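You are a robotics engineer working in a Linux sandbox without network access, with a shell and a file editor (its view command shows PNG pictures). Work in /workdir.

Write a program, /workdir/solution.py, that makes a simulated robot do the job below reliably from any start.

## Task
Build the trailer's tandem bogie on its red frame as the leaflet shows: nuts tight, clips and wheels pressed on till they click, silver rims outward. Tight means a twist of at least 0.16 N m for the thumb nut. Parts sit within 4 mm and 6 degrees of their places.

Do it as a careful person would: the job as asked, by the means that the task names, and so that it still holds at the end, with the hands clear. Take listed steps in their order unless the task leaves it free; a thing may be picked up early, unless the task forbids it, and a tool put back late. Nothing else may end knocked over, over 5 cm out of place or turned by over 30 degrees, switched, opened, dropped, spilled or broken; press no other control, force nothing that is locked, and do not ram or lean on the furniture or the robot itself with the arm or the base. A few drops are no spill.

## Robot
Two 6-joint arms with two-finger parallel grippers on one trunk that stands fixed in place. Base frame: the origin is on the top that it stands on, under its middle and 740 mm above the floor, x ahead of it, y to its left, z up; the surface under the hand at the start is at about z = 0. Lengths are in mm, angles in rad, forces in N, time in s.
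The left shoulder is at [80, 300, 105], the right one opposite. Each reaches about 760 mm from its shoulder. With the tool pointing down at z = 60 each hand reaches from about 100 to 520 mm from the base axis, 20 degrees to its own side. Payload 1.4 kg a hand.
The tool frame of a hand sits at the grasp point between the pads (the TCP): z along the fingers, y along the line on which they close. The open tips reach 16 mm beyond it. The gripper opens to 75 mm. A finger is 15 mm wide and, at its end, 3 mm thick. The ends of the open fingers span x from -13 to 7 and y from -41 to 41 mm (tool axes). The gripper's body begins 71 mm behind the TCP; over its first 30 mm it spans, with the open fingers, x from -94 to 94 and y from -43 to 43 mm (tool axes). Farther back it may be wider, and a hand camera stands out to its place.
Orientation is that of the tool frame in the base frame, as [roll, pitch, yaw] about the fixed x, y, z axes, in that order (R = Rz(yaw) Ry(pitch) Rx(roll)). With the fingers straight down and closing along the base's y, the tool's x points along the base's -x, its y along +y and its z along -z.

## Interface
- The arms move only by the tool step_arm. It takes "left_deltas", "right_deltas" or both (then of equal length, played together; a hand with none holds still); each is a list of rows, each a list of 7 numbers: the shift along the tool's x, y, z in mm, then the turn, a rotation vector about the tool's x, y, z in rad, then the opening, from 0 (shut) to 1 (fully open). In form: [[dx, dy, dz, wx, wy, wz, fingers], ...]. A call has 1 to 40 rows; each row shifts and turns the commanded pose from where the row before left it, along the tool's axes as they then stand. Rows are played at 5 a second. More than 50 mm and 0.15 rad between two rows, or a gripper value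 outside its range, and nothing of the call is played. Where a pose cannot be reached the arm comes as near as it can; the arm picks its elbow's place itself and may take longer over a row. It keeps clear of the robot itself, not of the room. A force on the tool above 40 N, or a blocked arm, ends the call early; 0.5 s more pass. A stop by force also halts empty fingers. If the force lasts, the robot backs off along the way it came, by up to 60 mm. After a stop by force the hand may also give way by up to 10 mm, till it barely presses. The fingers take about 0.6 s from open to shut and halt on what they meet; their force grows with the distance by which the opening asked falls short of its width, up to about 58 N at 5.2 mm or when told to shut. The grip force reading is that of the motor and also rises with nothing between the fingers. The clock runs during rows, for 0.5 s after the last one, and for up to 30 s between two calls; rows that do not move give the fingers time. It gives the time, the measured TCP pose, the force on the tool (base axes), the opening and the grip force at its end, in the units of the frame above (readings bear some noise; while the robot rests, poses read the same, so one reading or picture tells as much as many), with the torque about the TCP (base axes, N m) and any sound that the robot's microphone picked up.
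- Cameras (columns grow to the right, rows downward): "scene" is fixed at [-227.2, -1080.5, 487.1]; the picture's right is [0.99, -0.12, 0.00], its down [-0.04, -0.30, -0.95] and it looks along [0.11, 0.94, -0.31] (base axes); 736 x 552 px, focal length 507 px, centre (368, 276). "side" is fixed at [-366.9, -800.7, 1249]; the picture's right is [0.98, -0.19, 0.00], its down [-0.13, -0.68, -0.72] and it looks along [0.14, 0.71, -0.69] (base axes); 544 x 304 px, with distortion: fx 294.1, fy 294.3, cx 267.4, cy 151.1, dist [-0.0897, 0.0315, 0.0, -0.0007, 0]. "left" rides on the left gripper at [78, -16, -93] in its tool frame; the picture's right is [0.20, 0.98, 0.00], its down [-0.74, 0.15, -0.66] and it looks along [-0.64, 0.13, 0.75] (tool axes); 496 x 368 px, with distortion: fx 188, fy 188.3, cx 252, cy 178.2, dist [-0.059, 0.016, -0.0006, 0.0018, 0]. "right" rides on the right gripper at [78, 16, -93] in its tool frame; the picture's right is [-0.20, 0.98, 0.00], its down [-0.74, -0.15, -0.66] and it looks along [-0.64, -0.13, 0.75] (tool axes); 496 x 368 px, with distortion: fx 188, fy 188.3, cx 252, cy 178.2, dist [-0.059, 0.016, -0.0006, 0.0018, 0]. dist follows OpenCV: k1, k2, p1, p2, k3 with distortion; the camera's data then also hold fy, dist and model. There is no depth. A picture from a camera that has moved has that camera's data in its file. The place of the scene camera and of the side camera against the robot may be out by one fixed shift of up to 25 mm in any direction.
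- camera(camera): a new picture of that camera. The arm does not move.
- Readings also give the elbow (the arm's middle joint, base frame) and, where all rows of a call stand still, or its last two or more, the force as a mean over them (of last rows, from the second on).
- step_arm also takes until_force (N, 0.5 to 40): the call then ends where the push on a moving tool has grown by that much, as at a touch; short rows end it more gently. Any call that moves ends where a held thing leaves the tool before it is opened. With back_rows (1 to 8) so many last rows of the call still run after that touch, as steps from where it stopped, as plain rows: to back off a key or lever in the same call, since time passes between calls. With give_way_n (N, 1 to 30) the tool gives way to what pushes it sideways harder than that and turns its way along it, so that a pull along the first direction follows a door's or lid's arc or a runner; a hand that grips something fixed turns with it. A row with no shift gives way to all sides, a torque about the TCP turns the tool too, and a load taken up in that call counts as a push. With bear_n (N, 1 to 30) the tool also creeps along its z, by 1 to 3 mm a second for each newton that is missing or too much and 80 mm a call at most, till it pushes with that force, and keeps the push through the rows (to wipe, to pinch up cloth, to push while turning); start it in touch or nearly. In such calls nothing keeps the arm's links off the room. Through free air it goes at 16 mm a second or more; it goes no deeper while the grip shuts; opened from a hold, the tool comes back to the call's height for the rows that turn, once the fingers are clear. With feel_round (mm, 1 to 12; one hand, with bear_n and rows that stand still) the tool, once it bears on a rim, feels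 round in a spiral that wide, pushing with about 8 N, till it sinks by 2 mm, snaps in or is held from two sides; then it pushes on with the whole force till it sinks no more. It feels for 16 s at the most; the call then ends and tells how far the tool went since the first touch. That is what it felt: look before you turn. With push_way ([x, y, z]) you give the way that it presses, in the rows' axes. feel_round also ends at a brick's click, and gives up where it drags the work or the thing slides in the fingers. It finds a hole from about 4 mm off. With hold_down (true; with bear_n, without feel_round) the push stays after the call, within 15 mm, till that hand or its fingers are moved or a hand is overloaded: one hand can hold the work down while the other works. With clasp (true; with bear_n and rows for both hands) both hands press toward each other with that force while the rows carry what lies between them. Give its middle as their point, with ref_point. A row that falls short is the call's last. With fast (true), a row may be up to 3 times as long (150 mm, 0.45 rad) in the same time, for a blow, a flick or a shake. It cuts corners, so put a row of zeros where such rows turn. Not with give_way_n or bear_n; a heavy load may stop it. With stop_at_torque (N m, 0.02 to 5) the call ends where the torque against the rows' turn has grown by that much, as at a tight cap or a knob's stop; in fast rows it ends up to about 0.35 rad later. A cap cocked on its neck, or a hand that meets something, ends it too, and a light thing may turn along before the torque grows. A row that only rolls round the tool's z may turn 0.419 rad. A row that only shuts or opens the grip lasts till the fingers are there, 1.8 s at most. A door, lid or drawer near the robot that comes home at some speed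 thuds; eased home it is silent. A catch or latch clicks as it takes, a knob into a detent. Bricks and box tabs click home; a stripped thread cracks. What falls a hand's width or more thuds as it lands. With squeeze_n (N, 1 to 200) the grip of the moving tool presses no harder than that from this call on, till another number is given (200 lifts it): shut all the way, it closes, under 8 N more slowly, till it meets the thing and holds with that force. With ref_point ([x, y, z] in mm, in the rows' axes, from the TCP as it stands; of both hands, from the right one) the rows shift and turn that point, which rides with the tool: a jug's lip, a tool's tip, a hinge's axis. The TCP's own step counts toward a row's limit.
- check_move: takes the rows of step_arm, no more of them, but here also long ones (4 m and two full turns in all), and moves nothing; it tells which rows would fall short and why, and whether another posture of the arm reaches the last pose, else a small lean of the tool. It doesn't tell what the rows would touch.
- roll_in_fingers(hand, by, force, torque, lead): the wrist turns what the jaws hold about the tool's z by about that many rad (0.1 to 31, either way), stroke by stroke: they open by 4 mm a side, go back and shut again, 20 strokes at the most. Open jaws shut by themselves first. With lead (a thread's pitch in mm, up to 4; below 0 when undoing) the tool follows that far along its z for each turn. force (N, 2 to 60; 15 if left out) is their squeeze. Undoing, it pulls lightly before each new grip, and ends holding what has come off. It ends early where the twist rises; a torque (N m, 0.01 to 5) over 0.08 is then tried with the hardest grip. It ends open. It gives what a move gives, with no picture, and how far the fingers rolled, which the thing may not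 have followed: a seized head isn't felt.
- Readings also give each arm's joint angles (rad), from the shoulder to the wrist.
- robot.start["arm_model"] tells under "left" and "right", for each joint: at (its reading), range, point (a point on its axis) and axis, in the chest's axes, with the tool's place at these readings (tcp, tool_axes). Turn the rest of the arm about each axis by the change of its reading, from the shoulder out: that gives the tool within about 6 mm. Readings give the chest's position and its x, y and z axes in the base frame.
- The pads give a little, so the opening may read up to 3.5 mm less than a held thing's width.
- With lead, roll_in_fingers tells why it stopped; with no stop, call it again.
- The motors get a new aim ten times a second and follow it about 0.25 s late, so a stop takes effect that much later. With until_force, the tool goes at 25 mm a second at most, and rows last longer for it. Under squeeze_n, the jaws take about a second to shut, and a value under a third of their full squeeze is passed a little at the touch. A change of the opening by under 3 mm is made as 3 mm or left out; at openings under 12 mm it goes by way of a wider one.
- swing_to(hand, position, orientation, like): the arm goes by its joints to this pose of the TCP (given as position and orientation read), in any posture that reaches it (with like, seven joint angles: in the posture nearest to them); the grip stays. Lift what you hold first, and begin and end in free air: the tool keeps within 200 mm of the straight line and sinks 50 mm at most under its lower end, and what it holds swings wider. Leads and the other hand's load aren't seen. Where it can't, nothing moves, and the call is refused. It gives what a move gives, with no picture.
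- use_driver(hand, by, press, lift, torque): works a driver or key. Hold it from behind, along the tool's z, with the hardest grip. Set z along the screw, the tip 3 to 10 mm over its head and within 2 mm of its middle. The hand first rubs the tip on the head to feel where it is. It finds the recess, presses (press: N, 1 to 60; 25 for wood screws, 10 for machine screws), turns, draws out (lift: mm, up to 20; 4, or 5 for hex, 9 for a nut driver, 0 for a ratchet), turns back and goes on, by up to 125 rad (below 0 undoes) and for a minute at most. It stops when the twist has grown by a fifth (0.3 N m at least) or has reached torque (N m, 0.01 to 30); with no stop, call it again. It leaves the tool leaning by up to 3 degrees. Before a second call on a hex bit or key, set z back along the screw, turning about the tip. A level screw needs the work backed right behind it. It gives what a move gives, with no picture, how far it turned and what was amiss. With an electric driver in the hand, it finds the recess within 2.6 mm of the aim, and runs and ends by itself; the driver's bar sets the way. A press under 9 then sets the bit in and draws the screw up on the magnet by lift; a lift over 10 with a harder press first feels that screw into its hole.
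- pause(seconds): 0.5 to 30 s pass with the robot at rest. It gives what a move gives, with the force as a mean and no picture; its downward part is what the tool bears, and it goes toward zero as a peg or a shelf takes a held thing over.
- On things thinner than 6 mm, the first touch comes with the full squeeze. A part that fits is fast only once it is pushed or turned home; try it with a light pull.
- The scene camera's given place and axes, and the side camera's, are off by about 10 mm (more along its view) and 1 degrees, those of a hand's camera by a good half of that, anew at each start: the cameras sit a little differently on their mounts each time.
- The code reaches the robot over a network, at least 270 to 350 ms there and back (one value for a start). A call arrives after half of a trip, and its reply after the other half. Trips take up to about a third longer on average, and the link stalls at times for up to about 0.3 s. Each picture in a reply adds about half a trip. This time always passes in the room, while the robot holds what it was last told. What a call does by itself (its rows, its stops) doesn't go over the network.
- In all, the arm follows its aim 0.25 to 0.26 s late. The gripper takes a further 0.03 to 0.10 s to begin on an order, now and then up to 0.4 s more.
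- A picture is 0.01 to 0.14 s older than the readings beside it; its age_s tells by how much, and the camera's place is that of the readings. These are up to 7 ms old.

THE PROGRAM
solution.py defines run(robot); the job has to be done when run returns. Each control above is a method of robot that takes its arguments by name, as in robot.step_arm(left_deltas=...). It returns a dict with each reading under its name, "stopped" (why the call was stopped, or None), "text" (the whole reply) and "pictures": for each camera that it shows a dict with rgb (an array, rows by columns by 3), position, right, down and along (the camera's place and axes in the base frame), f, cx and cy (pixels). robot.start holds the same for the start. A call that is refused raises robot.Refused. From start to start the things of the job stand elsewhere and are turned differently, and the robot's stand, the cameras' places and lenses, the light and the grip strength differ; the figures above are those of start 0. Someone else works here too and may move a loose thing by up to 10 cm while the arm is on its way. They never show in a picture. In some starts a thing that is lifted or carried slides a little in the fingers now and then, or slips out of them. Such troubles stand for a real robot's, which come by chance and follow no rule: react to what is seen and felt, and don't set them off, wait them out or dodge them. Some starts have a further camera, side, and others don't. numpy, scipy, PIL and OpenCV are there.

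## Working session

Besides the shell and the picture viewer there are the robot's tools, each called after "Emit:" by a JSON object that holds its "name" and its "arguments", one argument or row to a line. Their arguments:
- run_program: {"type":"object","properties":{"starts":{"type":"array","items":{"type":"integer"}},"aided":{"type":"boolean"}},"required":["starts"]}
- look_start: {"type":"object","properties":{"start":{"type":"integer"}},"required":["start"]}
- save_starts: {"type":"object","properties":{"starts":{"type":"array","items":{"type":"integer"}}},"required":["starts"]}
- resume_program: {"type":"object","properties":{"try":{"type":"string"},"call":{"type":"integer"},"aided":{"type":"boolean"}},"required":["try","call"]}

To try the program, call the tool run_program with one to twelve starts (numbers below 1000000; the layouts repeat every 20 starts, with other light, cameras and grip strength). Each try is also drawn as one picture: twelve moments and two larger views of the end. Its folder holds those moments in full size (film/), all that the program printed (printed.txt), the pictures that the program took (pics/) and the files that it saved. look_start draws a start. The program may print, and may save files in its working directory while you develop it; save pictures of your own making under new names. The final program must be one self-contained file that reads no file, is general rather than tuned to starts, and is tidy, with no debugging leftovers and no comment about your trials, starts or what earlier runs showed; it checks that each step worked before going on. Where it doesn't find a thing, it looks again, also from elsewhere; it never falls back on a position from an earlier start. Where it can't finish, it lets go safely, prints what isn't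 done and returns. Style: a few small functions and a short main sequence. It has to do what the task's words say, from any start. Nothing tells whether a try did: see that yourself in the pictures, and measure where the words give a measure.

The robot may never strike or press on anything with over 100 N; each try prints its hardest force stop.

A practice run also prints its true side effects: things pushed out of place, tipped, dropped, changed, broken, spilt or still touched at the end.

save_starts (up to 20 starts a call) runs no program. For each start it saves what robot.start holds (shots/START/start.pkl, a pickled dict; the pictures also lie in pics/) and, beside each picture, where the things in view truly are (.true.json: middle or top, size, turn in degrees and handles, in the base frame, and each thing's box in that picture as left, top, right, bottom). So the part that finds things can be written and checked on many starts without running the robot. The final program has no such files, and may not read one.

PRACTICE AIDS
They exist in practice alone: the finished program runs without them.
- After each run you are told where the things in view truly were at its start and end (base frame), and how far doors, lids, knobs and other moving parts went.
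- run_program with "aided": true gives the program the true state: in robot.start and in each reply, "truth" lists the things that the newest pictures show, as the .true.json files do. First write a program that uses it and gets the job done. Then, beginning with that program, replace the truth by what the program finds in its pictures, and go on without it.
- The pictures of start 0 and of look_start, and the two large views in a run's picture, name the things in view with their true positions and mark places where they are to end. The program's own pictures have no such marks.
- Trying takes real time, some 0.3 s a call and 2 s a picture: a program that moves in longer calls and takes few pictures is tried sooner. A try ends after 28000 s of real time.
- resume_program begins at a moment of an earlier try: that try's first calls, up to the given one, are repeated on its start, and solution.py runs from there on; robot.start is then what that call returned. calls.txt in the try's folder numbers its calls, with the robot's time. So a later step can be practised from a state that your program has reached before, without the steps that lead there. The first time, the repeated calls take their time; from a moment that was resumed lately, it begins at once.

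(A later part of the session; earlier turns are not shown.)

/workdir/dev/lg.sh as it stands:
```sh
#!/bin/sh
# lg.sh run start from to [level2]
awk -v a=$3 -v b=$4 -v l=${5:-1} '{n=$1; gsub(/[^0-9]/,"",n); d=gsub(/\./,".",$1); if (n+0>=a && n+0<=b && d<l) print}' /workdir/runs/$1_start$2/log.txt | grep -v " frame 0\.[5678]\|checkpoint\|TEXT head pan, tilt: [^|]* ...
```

```bash
cd /workdir; cat src/i_planning.py; cd dev; grep " frame " ../runs/044_start51/log.txt | tail -5; python runlab.py 044_start51 1606 1620 1560 1616
```

```text
# ---------------------------------------------------------------- choosing grips

DOWN = turn(Y, np.pi)
RELAY, HOPELESS = 12, 60
Grip = namedtuple("Grip", "width mounts slant")
STROKE_STEP = 7.5 * DEG
WEDGE = shift([21, 0, -9]) @ DOWN @ shift(-TIP)
TOPPLES = {-2: 3, -1: .7, 0: 0, 1: .7, 2: 3}


def hand_costs(bench, arm, room, tools, widths, play):
    """What it costs to grip or let go at a row of tool poses, and the poses, raised where the fingers need it."""
    cost, tools = arm.strain(tools), tools.copy()
    for other, T in bench.shunned:
        alike = (length(place(tools) - place(T)) < 25) & ((tools[:, :3, :3] * T[:3, :3]).sum((1, 2)) > 2.93)
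        cost += 8 * (alike & (other is arm))
    k = np.isfinite(cost)
    lift, crowding = room.crowding(tools[k], np.broadcast_to(widths, cost.shape)[k])
    cost[k] += np.where(lift <= play, crowding + lift / 3, np.inf)
    tools[k, 2, 3] += lift
    return cost, tools


def grip_costs(bench, arm, room, kind, poses, grips, widths, usable, play):
    """For each pose of a part and each grip: the cost and the tool pose of the best way that its symmetry allows."""
    sunk = shift(np.outer(bottom(kind.shape, poses).clip(None, 0), Z))[:, None, None]
    tools = (inv(sunk) @ poses[:, None, None])[:, None] @ kind.symmetries[:, None, None] @ grips
    cost = np.full(tools.shape[:-2], np.inf)
    k = usable & (tools[..., 2, 2] < -.35) & (abs(tools[..., 2, 1]) < .72)
    cost[k], tools[k] = hand_costs(bench, arm, room, tools[k], np.broadcast_to(widths[:, None], k.shape)[k], play)
    cost += 25 * tools[..., 2, 1] ** 2
    best = cost.argmin(1)[:, None]
    return np.take_along_axis(cost, best, 1)[:, 0], sunk @ np.take_along_axis(tools, best[..., None, None], 1)[:, 0]


def seat_costs(bench, arm, room, kind, seats, grips, widths, usable):
    """The same for mounting a part, which has to come to its seat from the right side."""
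    poses = bench.frame @ kind.seats[seats]
    cost, tools = grip_costs(bench, arm, room, kind, poses, grips, widths, usable, kind.play[1] - 2)
    for k, pose in enumerate(poses):
        away = shift(entry(kind, pose))
        cost[k] += arm.strain(away @ tools[k], 10) * (1 if kind is CLIP else .5)
        cost[k] += (2 - above(room.near, apply(away @ pose, kind.shape.skin(400)[0])).min()).clip(0) * 2
    return cost, tools


def entry(kind, seat):
    """From a seat to where a part begins its way onto it."""
    return kind.entry * (seat[:3, 2] if kind is WHEEL else Z)


def free_spots(taken, radius):
    """Bare places on the table, well apart, the roomiest and most central first."""
    gaps = cv2.distanceTransform((taken == 0).astype(np.uint8), cv2.DIST_L2, 5)
    points = box(np.arange(170, 480, 10), np.arange(-360, 361, 10), [0])
    gap = gaps[tuple((points[:, :2] - MAP_CORNER).astype(int).T)]
    order = np.argsort(length(points - 270 * X) / 2 - gap.clip(0, radius + 30) * 3)
    spots = []
    for point in points[order][gap[order] > 25]:
        if len(spots) < 10 and all(length(point - other) > 65 for other in spots):
            spots.append(point)
    return spots


class Plan:
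    """What each grip on a part of some kind still costs on its way to each free seat, if need be by way of the table."""

    def __init__(self, bench, kind):
        self.bench, self.kind, self.seats = bench, kind, bench.free_seats(kind)
        self.stops = np.zeros((0, 4, 4))
        self.onward = self.mount_costs(self.seats, [])

    def mount_costs(self, seats, taken):
        """The costs by seat, arm, grip and approach, with some further seats taken."""
        bench, kind = self.bench, self.kind
        things = bench.things(*bench.loose(kind)) + [(kind.shape, bench.frame @ kind.seats[k]) for k in taken]
        room, mounting = Room(bench.terrain, things), kind.usable & (np.arange(len(kind.grips)) < 2)[:, None]
        return np.stack([seat_costs(bench, arm, room, kind, seats, kind.grips, kind.widths, mounting)[0]
                         for arm in bench.arms], 1)

    def urgency(self):
        """How much dearer each seat gets if it is left till last."""
        last = [self.mount_costs([k], set(self.seats) - {k}).min() for k in self.seats]
        return (np.minimum(last, HOPELESS) - self.onward.min((1, 2, 3))).clip(0, 30)

    def pick_costs(self, arm, room, poses):
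        kind = self.kind
        return grip_costs(self.bench, arm, room, kind, poses, kind.grips, kind.widths, kind.usable, kind.play[0])

    def add_stops(self):
        """Allows for setting the part down, and gripping it anew."""
        kind, room, stops, risks = self.kind, self.bench.room(), [], []
        seats = self.bench.frame @ kind.seats[self.seats]
        taken = np.maximum(room.wide, widened(stamp([(kind.shape, shift(entry(kind, T)) @ T) for T in seats]), 25))
        for spot, (k, rest) in itertools.product(free_spots(taken, kind.shape.radius), enumerate(kind.rests)):
            flat = kind.round and abs(rest[2, 2]) > .9
            poses = lying(*spot[:2], np.arange(0, 360, 360 if flat else 20) * DEG) @ levelled(kind, rest)
            poses = poses[(above(taken, apply(poses, kind.shape.skin(400)[0]) * [1, 1, 0]) == 0).all(1)]
            stops.append(poses)
            risks += [RELAY + (0 if k == 0 else 20 if kind.round else 4)] * len(poses)
        if risks:
            picks = np.stack([np.concatenate([self.pick_costs(arm, room, poses)[0] for poses in stops if len(poses)])
                              for arm in self.bench.arms], 1)
            drops = np.min([np.roll(picks, k, -1) + cost for k, cost in self.topples().items()], 0)
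            for _ in range(3):
                self.values = (picks + self.onward[:, None]).min((2, 3, 4)) + risks
                self.onward = np.minimum(self.onward, (drops + self.values[..., None, None, None]).min(1))
            self.stops = np.concatenate(stops)

    def topples(self):
        """By how many steps of approach a part may be let go aslant, and at what cost."""
        return {0: 0} if self.kind in (WHEEL, AXLE) else TOPPLES


def choose_pick(bench, kind):
    """The part, arm, tool pose and grip of the best next pick; the last two are None where there is no grip."""
    plan, parts = Plan(bench, kind), bench.loose(kind)
    picks = [[plan.pick_costs(arm, bench.room(part), part.pose[None]) for arm in bench.arms] for part in parts]
    costs = np.array([[cost[0] + (arm is not bench.busy) * .3 for (cost, _), arm in zip(row, bench.arms)] for row in picks])
    entries = np.array([place(T) + entry(kind, T) for T in bench.frame @ kind.seats[plan.seats]])
    near = np.array([length(entries - place(part.pose)) < 2.6 * kind.shape.radius for part in parts])
    delay = 6 * (near.sum(0) - near) - plan.urgency()
    for widen in (plan.add_stops, None):
        totals = (costs[:, None] + plan.onward).clip(0, HOPELESS)
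        best = totals.min((2, 3, 4))
        p, s = min(zip(*linear_sum_assignment(best)), key=lambda pair: best[pair] + delay[pair])
        if best[p, s] < RELAY + 5 or not widen:
            break
        widen()
    log("choose", kind.name, best.round(1).tolist(), "stops", len(plan.stops), delay[p].round(), p, plan.seats[s])  #D
    parts[p].bound = plan.seats[s]
    if best[p, s] == HOPELESS:
        return parts[p], *choose_slanted_pick(bench, parts[p])
    a, g, k = np.unravel_index(totals[p, s].argmin(), totals.shape[2:])
    return parts[p], bench.arms[a], picks[p][a][1][0, g, k], Grip(kind.widths[g], g < 2, 0)


def choose_slanted_pick(bench, part):
    """For a part that offers no proper grip, one aslant that will do to lay it down elsewhere."""
    kind, room, options = part.kind, bench.room(part), []
    for arm, slant in itertools.product(bench.arms, np.array([-45, -30, -15, 15, 30, 45]) * DEG):
        grips = kind.grips @ shift(PAD) @ turn(X, slant) @ shift(-PAD)
        cost, tools = grip_costs(bench, arm, room, kind, part.pose[None], grips, kind.widths + 5, kind.usable, 5)
        k = np.unravel_index(cost.argmin(), cost.shape)
        options.append((cost[k] + 5 * abs(slant) + k[1] // 2 * 2, arm, tools[k], Grip(kind.widths[k[1]] + 5, False, slant)))
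    cost, *best = min(options, key=lambda option: option[0])
    log("slanted", round(cost, 1), best[2])  #D
    return best if cost < HOPELESS else (bench.nearest_arm(place(part.pose)), None, None)


def choose_drop(bench, arm):
    """Where the held part goes: its seat and the tool pose there, or None and a tool pose over the table."""
    part, grip, width = arm.part, inv(arm.held), np.array([arm.grasp.width])
    kind, room = part.kind, bench.room()
    direct, tool = seat_costs(bench, arm, room, kind, [part.bound], grip[None, None], width, arm.grasp.mounts)
    if direct.item() < RELAY + 5:
        return part.bound, tool[0, 0, 0]
    plan = Plan(bench, kind)
    plan.add_stops()
    if len(plan.stops):
        steps, extra = np.array(list(plan.topples().items())).T
        grips = grip @ shift(PAD) @ turn(Y, steps * 2 * np.pi / APPROACHES) @ shift(-PAD)
        cost, tools = grip_costs(bench, arm, room, kind, plan.stops, grips[None], width, True, 8)
        cost = cost[:, 0] + extra + plan.values[plan.seats.index(part.bound), :, None].clip(0, HOPELESS)
        n, k = np.unravel_index(cost.argmin(), cost.shape)
        log("drop", round(direct.item(), 1), round(cost[n, k], 1), show(plan.stops[n]), steps[k])  #D
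        if cost[n, k] < direct.item():
            return None, tools[n, 0, k]
    if np.isinf(direct.item()):
        raise Trouble(f"no place for the {kind.name}")
    return part.bound, tool[0, 0, 0]


def choose_tipping(bench, wheel):
    """An arm, its tool pose beside a flat wheel, and the tool poses that tip the wheel upright over a free spot."""
    plan, room, options = Plan(bench, WHEEL), bench.room(wheel), []
    plan.add_stops()
    around, angles = turn(Z, np.arange(0, 360, 10) * DEG), np.linspace(0, 84, 13) * DEG
    heights = 43 * np.sin(angles) + 13 * np.cos(angles) + 6 + 16 * ramp(angles, 60 * DEG, 84 * DEG)
    spots = shift(place(plan.stops[plan.stops[:, 2, 2] > .9]) * [1, 1, 0])
    paths = (spots[:, None] @ around).reshape(-1, 1, 4, 4) @ shift(np.outer(heights, Z)) @ turn(Y, -angles) @ WEDGE
    tight = (7 - above(room.wide, apply(paths, BODY_POINTS)).min((1, 2))).clip(0)
    tools = wheel.pose @ (SAME if wheel.pose[2, 2] > 0 else FLIP) @ around @ shift(9 * X) @ WEDGE
    for arm in bench.arms if len(paths) else ():
        first = hand_costs(bench, arm, room, tools, WIDEST - 9, 0)[0]
        first += hand_costs(bench, arm, room, tools @ shift(13 * X), WIDEST - 9, 0)[0]
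        then = arm.strain(paths).max(1) + 2 * tight
        options.append((first.min() + then.min(), arm, tools[first.argmin()], paths[then.argmin()]))
    cost, *best = min(options, key=lambda option: option[0], default=[np.inf])
    log("tipping", round(cost, 1), len(spots), *([show(best[1]), show(best[2][-1])] if best else []))  #D
    if cost > HOPELESS:
        raise Trouble("no room to stand the wheel up")
    return best


def viewpoint(bench, arm, point, radius, wanted, earlier):
    """A tool pose from which the camera sees a point well: from about a wanted side, and not as before."""
    room = bench.room()
    yaw, tilt, gap = box(np.arange(0, 360, 15) * DEG, np.arange(-45, 46, 15) * DEG, (0, 25, 60, 110)).T
    tools = shift(point) @ turn(Z, yaw) @ DOWN @ turn(Y, tilt) @ shift(-np.outer(gap + 45 + .6 * radius, Z) - 10 * X)
    cost, tools = hand_costs(bench, arm, room, shift(-12 * Z) @ tools, WIDEST - CLEARANCE, 0)
    tools = shift(12 * Z) @ tools
    sights = unit(place(tools @ arm.mount) - point)
    rays = point + sights[:, None] * np.arange(radius + 10, 150, 5)[:, None]
    cost = cost + gap / 25 - 8 * sights @ wanted + 5 * (above(room.known, rays) < 0).any(1)
    for view in earlier:
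        cost += 8 * ramp(sights @ unit(place(view.pose) - point), .7, 1)
    if np.isinf(cost.min()):
        raise Trouble("no view of it")
    return tools[cost.argmin()]


def choose_stroke(bench, nut):
    """The arm and the tool poses for the longest easy clockwise stroke on a nut."""
    room, options = bench.room(nut), []
    for arm, tilt in itertools.product(bench.arms, np.arange(-40, 41, 10) * DEG):
        tools = shift(place(nut.pose)) @ turn(Z, -np.arange(96) * STROKE_STEP) @ DOWN @ turn(Y, tilt) @ shift(-PAD)
        cost, _ = hand_costs(bench, arm, room, tools, NUT.widths[0], 0)
        good = (cost[1:] < 6.5) & (cost[:-1] < 6.5) & (abs(np.diff(arm.joints(tools), axis=0)).max(1) < .5)
        for first in range(48):
            steps = min(np.argmin(np.r_[good[first:], False]), 28)
            merit = np.log(steps + 1e-3) * 3 - cost[first:first + steps + 1].mean() - 4 * abs(tilt) - .3 * (arm is not bench.busy)
            options.append((merit, steps, arm, tools[first:first + steps + 1]))
    _, steps, arm, tools = max(options, key=lambda option: option[0])
    log("stroke", arm.side, steps, round(_, 1), show(tools[0]))  #D
    if steps < 3:
        raise Trouble("no room to turn the nut")
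    return arm, tools


def cheapest(bench, room, tools, width, extra):
    """The best arm and tool pose of several, the pose given from the frame."""
    costs = np.array([hand_costs(bench, arm, room, tools, width, 0)[0] + extra + (arm is not bench.busy) for arm in bench.arms])
    a, k = np.unravel_index(costs.argmin(), costs.shape)
    log("cheapest", bench.arms[a].side, round(costs.min(), 1), show(tools[k]))  #D
    if np.isinf(costs.min()):
        raise Trouble("no room for the hand")
    return bench.arms[a], inv(bench.frame) @ tools[k]


def choose_press(bench, clip):
    """The arm and tool pose that have the shut fingertips over a clip, and the soft wrist right above them."""
    yaw, tilt = box(np.arange(0, 360, 15) * DEG, np.arange(-29, -4, 4) * DEG).T
    tools = shift(place(clip.pose) + 12 * Z) @ turn(Z, yaw) @ DOWN @ turn(Y, tilt) @ shift(-TIP)
    towards_drum = -tools[:, :3, 0] @ bench.frame[:3, 0] * np.sign(CLIP.seats[clip.seat, 0, 3])
    return cheapest(bench, bench.room(clip), tools, 0, 25 * abs(tilt + 13 * DEG) + 20 * ramp(towards_drum, -.2, .6))


def choose_pinch(bench, wheel):
    """The arm and tool pose that have one finger outside a wheel and the other behind the spring, beside the axle."""
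    flip, tilt, aside = box((0, np.pi), np.arange(-50, 51, 5) * DEG, (13.2, 15, 17)).T
    middle = wheel.pose @ shift(-15.5 * Z) @ turn(X, np.pi / 2) @ turn(Z, flip)
    tools = middle @ turn(Y, tilt) @ shift(-np.outer(aside, X) - 9 * Z)
    return cheapest(bench, bench.room(), tools, WIDEST - CLEARANCE, aside / 2 + 3 * abs(tilt))


def choose_site(bench):
    """A pose of the frame near its own that leaves the wheels a free way on to the axles; None if its own does."""
    moves = box(np.arange(-44, 45, 4), np.arange(-44, 45, 4), np.arange(-10, 11, 5) * DEG)
    moves = moves[(abs(length(moves[:, :2]) - 29) < 14) | ~moves.any(1)]
    sites = nudge(bench.frame, moves @ np.eye(6)[[0, 1, 5]]).astype(np.float32)
    ways = [shift(k * entry(WHEEL, T)) @ T for T in WHEEL.seats for k in (0, .5, 1)]
    wheels = apply(sites, np.concatenate([apply(T, WHEEL.shape.skin(400)[0]) for T in ways]))
    plate = apply(sites, box(np.linspace(-55, 55, 23), np.linspace(-125, 125, 51), [0]))
    others = np.maximum(bench.terrain, stamp(bench.things()[1:]))
    cost = length(moves[:, :2]) / 50 + 4 * abs(moves[:, 2]) + 3.2 * moves.any(1)
    cost += 14 * ramp(apply(sites, place(np.array(ways)))[..., 0].max(1), 505, 605)
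    for margin, toll in (0, 4), (4, 2), (9, 1):
        cost += toll * ramp(-above(widened(bench.terrain, margin), wheels).min(1), -2, 4)
        cost += toll * ramp((above(widened(others, margin), plate) < 0).sum(1), 0, 4)
    log("site", round(cost[~moves.any(1)][0], 1), round(cost.min(), 1), moves[cost.argmin()] / [1, 1, DEG])  #D
    return sites[cost.argmin()].astype(float) if moves[cost.argmin()].any() else None


def choose_hold(bench, site):
    """The arm and tool pose that grip the frame's middle cross member, and can take it to a site."""
    flip, tilt, aside = box((0, np.pi), np.arange(-45, 21, 5) * DEG, np.arange(-12, 13, 4)).T
    grips = turn(Z, flip) @ DOWN @ shift(np.outer(aside, X) - 18 * Z) @ turn(Y, tilt) @ shift(-PAD)
    extra = np.min([arm.strain(site @ grips) for arm in bench.arms], 0) + abs(aside) / 8
    return cheapest(bench, bench.room(), bench.frame @ grips, 14, extra)
[1539] frame 0.59 [1.8 0.2 0.9] [-0.2 -0.1 -0.1]
[1567] frame 0.63 [-0.1  0.8 -0.1] [-0.1 -0.  -0.1]
[1581] frame 0.62 [ 1.7 -0.6  0.9] [-0.3 -0.2  0.1]
[1606] frame 0.5 [-4.7  4.4  1.2] [0.3 0.1 0. ]
[1616] TROUBLE the frame may have moved
```

View /workdir/dev/v.png

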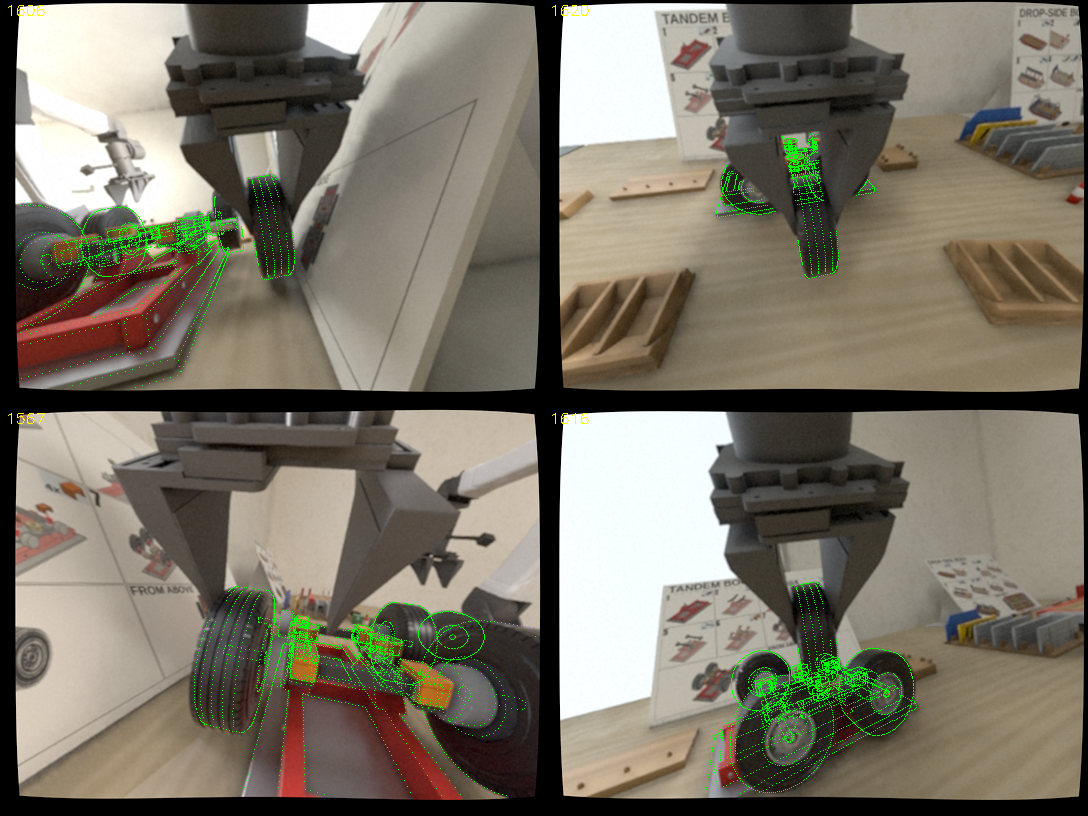

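```bash
cd /workdir; cat src/f_heights.py
```

```text
# ---------------------------------------------------------------- what stands in the way

MAP_CORNER, MAP_SIZE = np.array([-200, -720]), (1000, 1440)
LEVELS = np.array([0, 6, 12, 20, 28, 40, 55, 75, 100, 130, 170, 255], np.uint8)
BOARD = 10
CLEARANCE = 14


def carve(views):
    """A map of heights by the millimetre: the lowest level through which the views see wood, or a board's."""
    ground = np.dstack([np.moveaxis(np.mgrid[2:MAP_SIZE[0]:4, 2:MAP_SIZE[1]:4], 0, -1) + MAP_CORNER,
                        np.zeros(np.array(MAP_SIZE) // 4)]).astype(np.float32)
    votes, voters = np.zeros((2,) + LEVELS.shape + ground.shape[:2])
    votes[-1], tan = 2, 0
    for view in views:
        wood = cv2.erode(view.tan, np.ones((3, 3))).ravel()
        for k in np.flatnonzero(LEVELS < place(view.pose)[2] - 40):
            seen = apply((inv(view.pose) @ shift(LEVELS[k] * Z)).astype(np.float32), ground)
            cells = view.cells(seen)
            near = view.clear.ravel()[cells] & (seen[..., 2] > 20) & ((seen ** 2).sum(-1) < 520 ** 2)
            voters[k] += near
            votes[k] += near & (wood[cells] > 0)
            tan = tan + wood[cells] * near * float(k == 1)
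    tan = (tan / votes[1].clip(1)).astype(np.uint8)
    boards = (cv2.medianBlur(tan, 3) > cv2.medianBlur(np.maximum(tan, 85), 51) + 18.) * np.uint8(BOARD)
    boards = cv2.morphologyEx(boards, cv2.MORPH_OPEN, np.ones((7, 7)))
    heights = np.maximum(LEVELS[(votes >= np.maximum(2, .4 * voters)).argmax(0)], boards)
    return cv2.resize(cv2.medianBlur(heights, 3), MAP_SIZE[::-1], interpolation=cv2.INTER_NEAREST)


def open_up(heights):
    """What shows no wood is the robot's foot in front, the floor at the left, and the leaning leaflet at the back."""
    front = heights[:110 - MAP_CORNER[0]]
    front[front > 40] = 40
    bare = (heights[100 - MAP_CORNER[0]:600 - MAP_CORNER[0]] == 0).mean(0) > .5
    heights[:, np.flatnonzero(bare).max(initial=1100) - 12:] = 0
    back = heights[470 - MAP_CORNER[0]:, -340 - MAP_CORNER[1]:340 - MAP_CORNER[1]]
    tall = cv2.morphologyEx((back > 90).astype(np.uint8), cv2.MORPH_CLOSE, np.ones((5, 61)))
    depth = np.maximum.accumulate(cv2.morphologyEx(tall, cv2.MORPH_OPEN, np.ones((5, 61)))).cumsum(0)
    back[depth > 0] = (8 + 2.1 * depth[depth > 0]).clip(0, 255)


def stamp(things):
    """The map of the heights of (shape, pose) pairs."""
    heights = np.zeros(MAP_SIZE, np.uint8)
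    solids = [apply(T, hull.points) for shape, T in things for hull in shape.hulls]
    for corners in sorted(solids, key=lambda corners: corners[:, 2].max()):
        rim = cv2.convexHull(((corners[:, :2] - MAP_CORNER)[:, ::-1] * 16).astype(np.int32))
        cv2.fillConvexPoly(heights, rim, round(np.clip(corners[:, 2].max(), 1, 255)), shift=4)
    return heights


def widened(heights, by):
    return cv2.dilate(heights, np.ones((2 * by + 1,) * 2))


def above(heights, points):
    """How far each point lies above a map."""
    i, j = np.moveaxis((points[..., :2] + (.5 - MAP_CORNER).astype(points.dtype)).astype(np.int32), -1, 0)
    return points[..., 2] - heights[i.clip(0, MAP_SIZE[0] - 1), j.clip(0, MAP_SIZE[1] - 1)]


class Room:
    """The heights of the known things, and of everything with a small and with a wide margin."""

    def __init__(self, terrain, things):
        self.known = stamp(things)
        self.near = widened(np.maximum(terrain, self.known), 2)
        self.wide = widened(self.near, 10)

    def crowding(self, tools, opening):
        """By how much the fingers must stay above these tool poses, and what the closeness of things costs."""
        tools = tools.astype(np.float32)
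        fingers = apply(tools, np.concatenate([finger_points(opening), finger_points(opening + CLEARANCE)], -2))
        lift = (1 - above(self.known, fingers)).max(-1).clip(0)
        close = (-above(self.near, fingers).min(-1) - lift).clip(0)
        body = apply(tools, BODY_POINTS)
        known, near, wide = (above(heights, body).min(-1) + lift for heights in (self.known, self.near, self.wide))
        cost = close / 2.5 + (12 - wide).clip(0, 36) / 4 - near.clip(None, 0) / 1.5
        return lift, np.where((known > 3) & (near > -25), cost, np.inf)
```

```bash
cd /workdir/dev; for x in "68 700 760" "68 930 960" "68 1080 1215"; do set -- $x; echo "== $x"; W=150 ./lg.sh 044 $1 $2 $3 | grep -v " route\|choose\|cheapest"; done | head -90
```

```text
== 68 700 760
[705] led in axle 1 0 0.3 [-0.6 -0.4 0.3] [3.1, 2.8, 1.9] (407.0,-82.1,70.4 yaw 175 z [0.18, -0.01, -0.98])
[709] SEATED axle 1 (0.56, [-1.0, -0.0, 0.0]) (0.49, [1.0, 0.0, 6.0])
[714] inspect axle right (137.7,-73.8,16.3 yaw -112 z [-0.93, 0.37, 0.01]) 0.74 [1.4 -0.4 -1.7]
[716] hover axle 0.0 [-0.1 0.1 -0. ] [-0.1 -0.2 -0.1] (140.7,-75.0,27.9 yaw -22 z [-0.32, 0.13, -0.94])
[716] TROUBLE the axle has moved
[722] inspect axle left (197.9,-48.5,16.7 yaw -68 z [-0.92, -0.38, 0.01]) 0.64 [60.2 25.3 0.4]
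[726] hover axle 0.57 [0.2 0.2 -0.1] [-0. -0.3 -0.1] (195.1,-49.7,28.4 yaw -158 z [0.31, 0.13, -0.94])
[734] gripped -1.6 12.8 [0.2 0. 0.8]
[735] TROUBLE the grip on the axle is wrong
[741] hover axle 0.39 [-0.2 0.1 0. ] [-0.1 0.1 0.2] (193.0,-44.1,26.6 yaw -147 z [0.49, -0.31, -0.81])
[749] gripped -2.6 0.0 [-0.6 0. -0.9]
[750] TROUBLE the grip on the axle is wrong
[756] inspect axle left (208.7,-78.7,18.9 yaw -68 z [-0.92, -0.38, -0.0]) 0.59 [10.8 -30.6 2.3]
[759] hover axle 0.55 [0.3 -0.2 -0.5] [-0.4 0.6 -0.2] (205.8,-80.0,30.5 yaw -158 z [0.32, 0.13, -0.94])
== 68 930 960
[933] led in clip 1 0 0.9 [-1.1 -0.9 -3.1] [2.3, 2.2, 2.3] (442.8,-85.2,76.3 yaw 175 z [0.32, -0.02, -0.95])
[951] press 22 [0.4 -0.2 2.3] [-1.6, -1.5, 3.5]
[952] press 28 [0.5 -0.1 2.6] [-3.5, -1.7, 1.7]
[953] press 33 [0.8 -0.2 3.4] [6.2, 3.7, 3.5]
[954] press 37 [1. -0.6 2.5] [0.7, 0.2, 1.2]
[955] press 44 [1.2 -0.8 2.8] [0.5, 0.8, 2.3]
[956] TEXT stopped in row 8 (right hand): the arm was blocked (hand on something outside)
[957] resync [0.2 0.1 1. ] 28.21
[957] pressed [1.3 -0.4 2.5] 
[957] TROUBLE the clip isn't fast
== 68 1080 1215
[1082] inspect clip left (267.5,5.6,5.5 yaw 178 z [-0.0, 0.0, 1.0]) 0.76 [-0.8 4.1 -2. ]
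[1087] hover clip 0.56 [1.1 -0.3 0.4] [0.1 -0. 1. ] (262.4,5.8,17.4 yaw 178 z [0.5, -0.02, -0.87])
[1098] gripped 1.1 23.1 [0.4 0. 1.1]
[1102] load 0.74 [2.2 -0. 1.6] [-0. -0. 0.] 23.1
[1102] frame 0.41 [-0.3 0.6 0.6] [0.4 0. 0.2]
[1109] sought [np.float64(0.69), np.float64(0.69), np.float64(0.69), np.float64(0.69)] [0.4 2.5 0.7] [0.2 -0.1 0.3]
[1109] TROUBLE the frame may have moved
[1110] drop 18.2 22.9 (270.0,0.0,7.5 yaw 0 z [0.0, 0.0, 1.0]) 0.0
[1115] load 0.64 [0.3 -0. -0.3] [-0.1 -0. 0.1] 23.1
[1125] led in clip 0 0 3.5 [-1.5 0.2 -0.3] [-2.6, 0.1, 0.4] (449.1,22.2,80.2 yaw 176 z [0.5, -0.04, -0.86])
[1142] press 22 [-0.4 -0.1 2.3] [-6.4, 5.5, 0.4]
[1143] press 28 [-0.2 0.1 2.5] [-7.3, 5.1, -2.2]
[1144] press 33 [-0.6 -0.6 2.5] [-2.3, 1.9, 1.8]
[1145] press 37 [-0.4 -0.6 2.2] [-4.0, 3.7, -0.4]
[1146] TEXT stopped in row 9 (left hand): the arm was blocked (hand on something outside)
[1147] resync [0.6 0.3 2. ] 22.7
[1147] press 44 [0.2 -0.6 2.8] [5.6, -4.5, 3.1]
[1148] TEXT stopped in row 9 (left hand): the arm was blocked (hand on something outside)
[1149] resync [0.3 1. 1.7] 22.36
[1149] pressed [-0.3 -0.2 2.6] 
[1149] TROUBLE the clip isn't fast
[1159] inspect clip right (452.8,18.8,61.5 yaw -3 z [-0.0, 0.0, 1.0]) 0.77 [0. -2.9 0.8]
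[1165] gripped -0.2 23.3 [0.3 0. -0.3]
[1173] load 0.69 [0.3 0.1 -2. ] [0. -3.6 0. ] 23.1
[1173] frame 0.49 [0.3 -5.5 -0.6] [0.4 -0. 0.2]
[1180] sought [np.float64(0.68), np.float64(0.7), np.float64(0.71), np.float64(0.71)] [-0.1 -3.1 -1. ] [0. 0.5 -0.2]
[1180] TROUBLE the frame may have moved
[1181] drop 18.4 28.4 (270.0,0.0,7.5 yaw 0 z [0.0, 0.0, 1.0]) 0.0
[1184] load 0.72 [0.9 0.1 -1.3] [0.1 -0.4 0. ] 23.1
[1193] led in clip 0 0 1.6 [-0.5 -0.9 -0.6] [4.6, 4.7, 2.4] (449.2,18.4,74.6 yaw 175 z [0.44, -0.03, -0.9])
[1199] frame 0.38 [-0. -0. 1.6] [-1.1 0. -0.2]
[1205] sought [np.float64(0.6), np.float64(0.67), np.float64(0.67), np.float64(0.67)] [0.2 3. 1.1] [0. -0.3 0.1]
[1205] TROUBLE the frame may have moved
```

View /workdir/runs/044_start48/film.png

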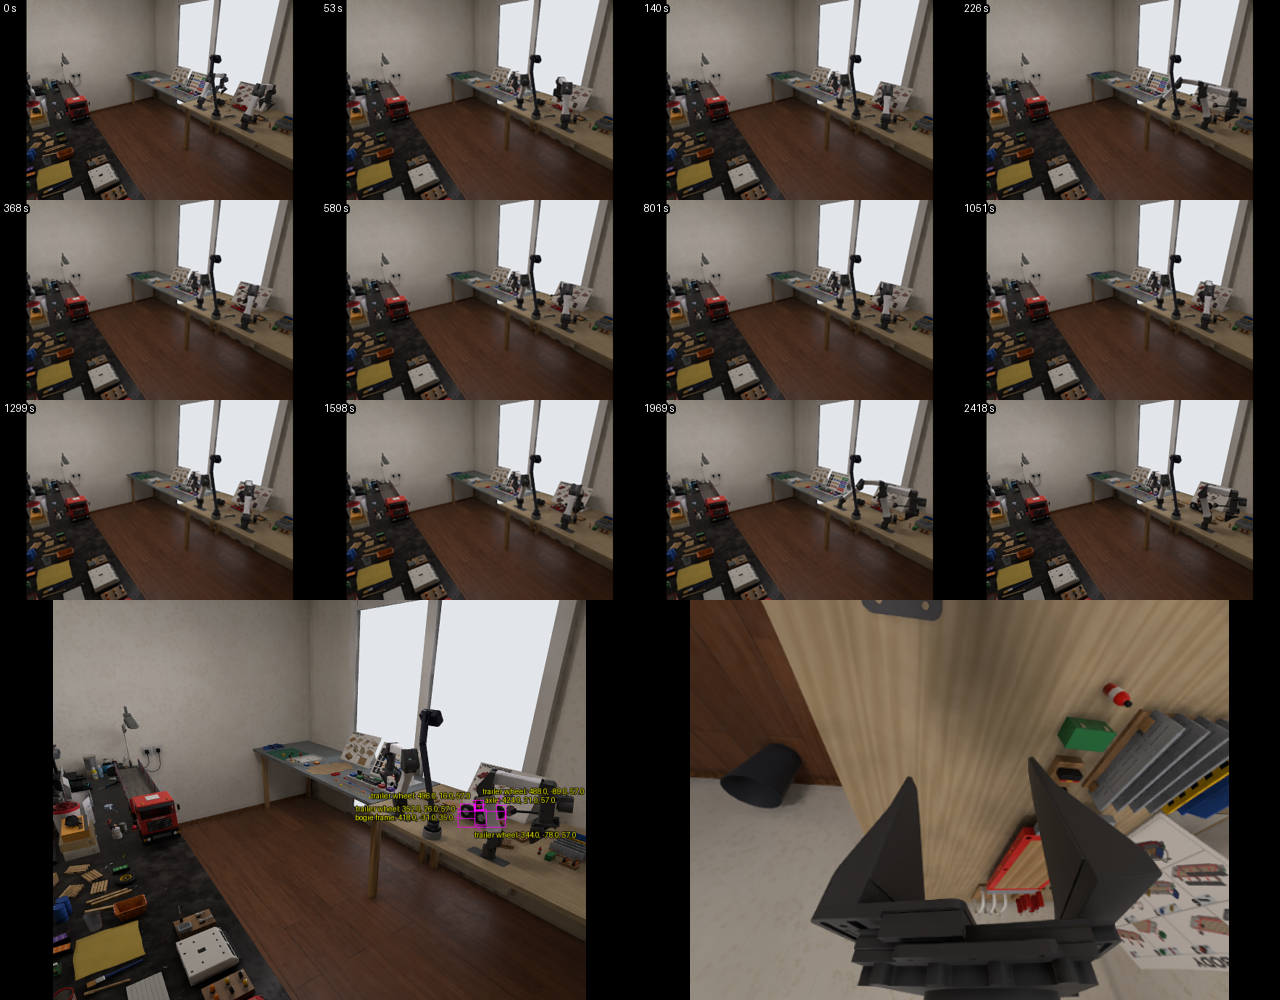

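```bash
cd /workdir/dev; sed -n 1,30p st.py; ls ../runs/044_start51/s16*.pkl; ls ../runs/044_start48/ | grep -v "^[vs][0-9]"
```

```text
from runlab import *
def state(run,call):
    fs={int(re.findall(r's(\d+)\.pkl',f)[0]):f for f in glob.glob(f'/workdir/runs/{run}/s[0-9]*.pkl')}; c=max(k for k in fs if k<=call)
    return load_state(fs[c],None)
def hmap(b,c,r=(200,220)):
    H=np.maximum(b.terrain,stamp(b.things())); im=cv2.applyColorMap(np.minimum(H.astype(int)*4,255).astype(np.uint8),cv2.COLORMAP_TURBO)
    if c is None: return im[150:950,100:1400][::-1,::-1].copy()
    i,j=(np.array(c[:2])-MAP_CORNER).astype(int); return im[i-r[0]:i+r[0],j-r[1]:j+r[1]][::-1,::-1].copy()
../runs/044_start51/s1618.pkl
../runs/044_start51/s1633.pkl
../runs/044_start51/s1668.pkl
calls.txt
film
film.png
log.txt
pics
printed.txt
solution.py
```

```bash
cd /workdir/runs; ls 044_start40/film; python - <<'EOF'
import cv2,numpy as np
ims=[]
for s in (40,51,48,68):
    im=cv2.imread(f'/workdir/runs/044_start{s}/film.png')[600:]
    m=(im[...,0]>200)&(im[...,2]>200)&(im[...,1]<90)
    for half in (slice(0,640),slice(640,1280)):
        mm=m[:,half]
        if mm.sum()>30:
            y,x=np.nonzero(mm); cx,cy=int(np.median(x)),int(np.median(y)); r=max(50,int(1.3*max(np.ptp(x),np.ptp(y))/2))
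            c=cv2.getRectSubPix(im[:,half],(2*r,int(1.5*r)),(cx,cy)); ims.append(cv2.resize(c,(600,450),interpolation=cv2.INTER_CUBIC))
ims=ims[:4]+[np.zeros_like(ims[0])]*(4-len(ims[:4]))
cv2.imwrite('/workdir/dev/v.png',np.vstack([np.hstack(ims[:2]),np.hstack(ims[2:])]))
EOF
```

```text
00_0s.png
01_52s.png
02_122s.png
03_197s.png
04_322s.png
05_450s.png
06_696s.png
07_921s.png
08_1144s.png
09_1411s.png
10_1649s.png
11_2013s.png
```

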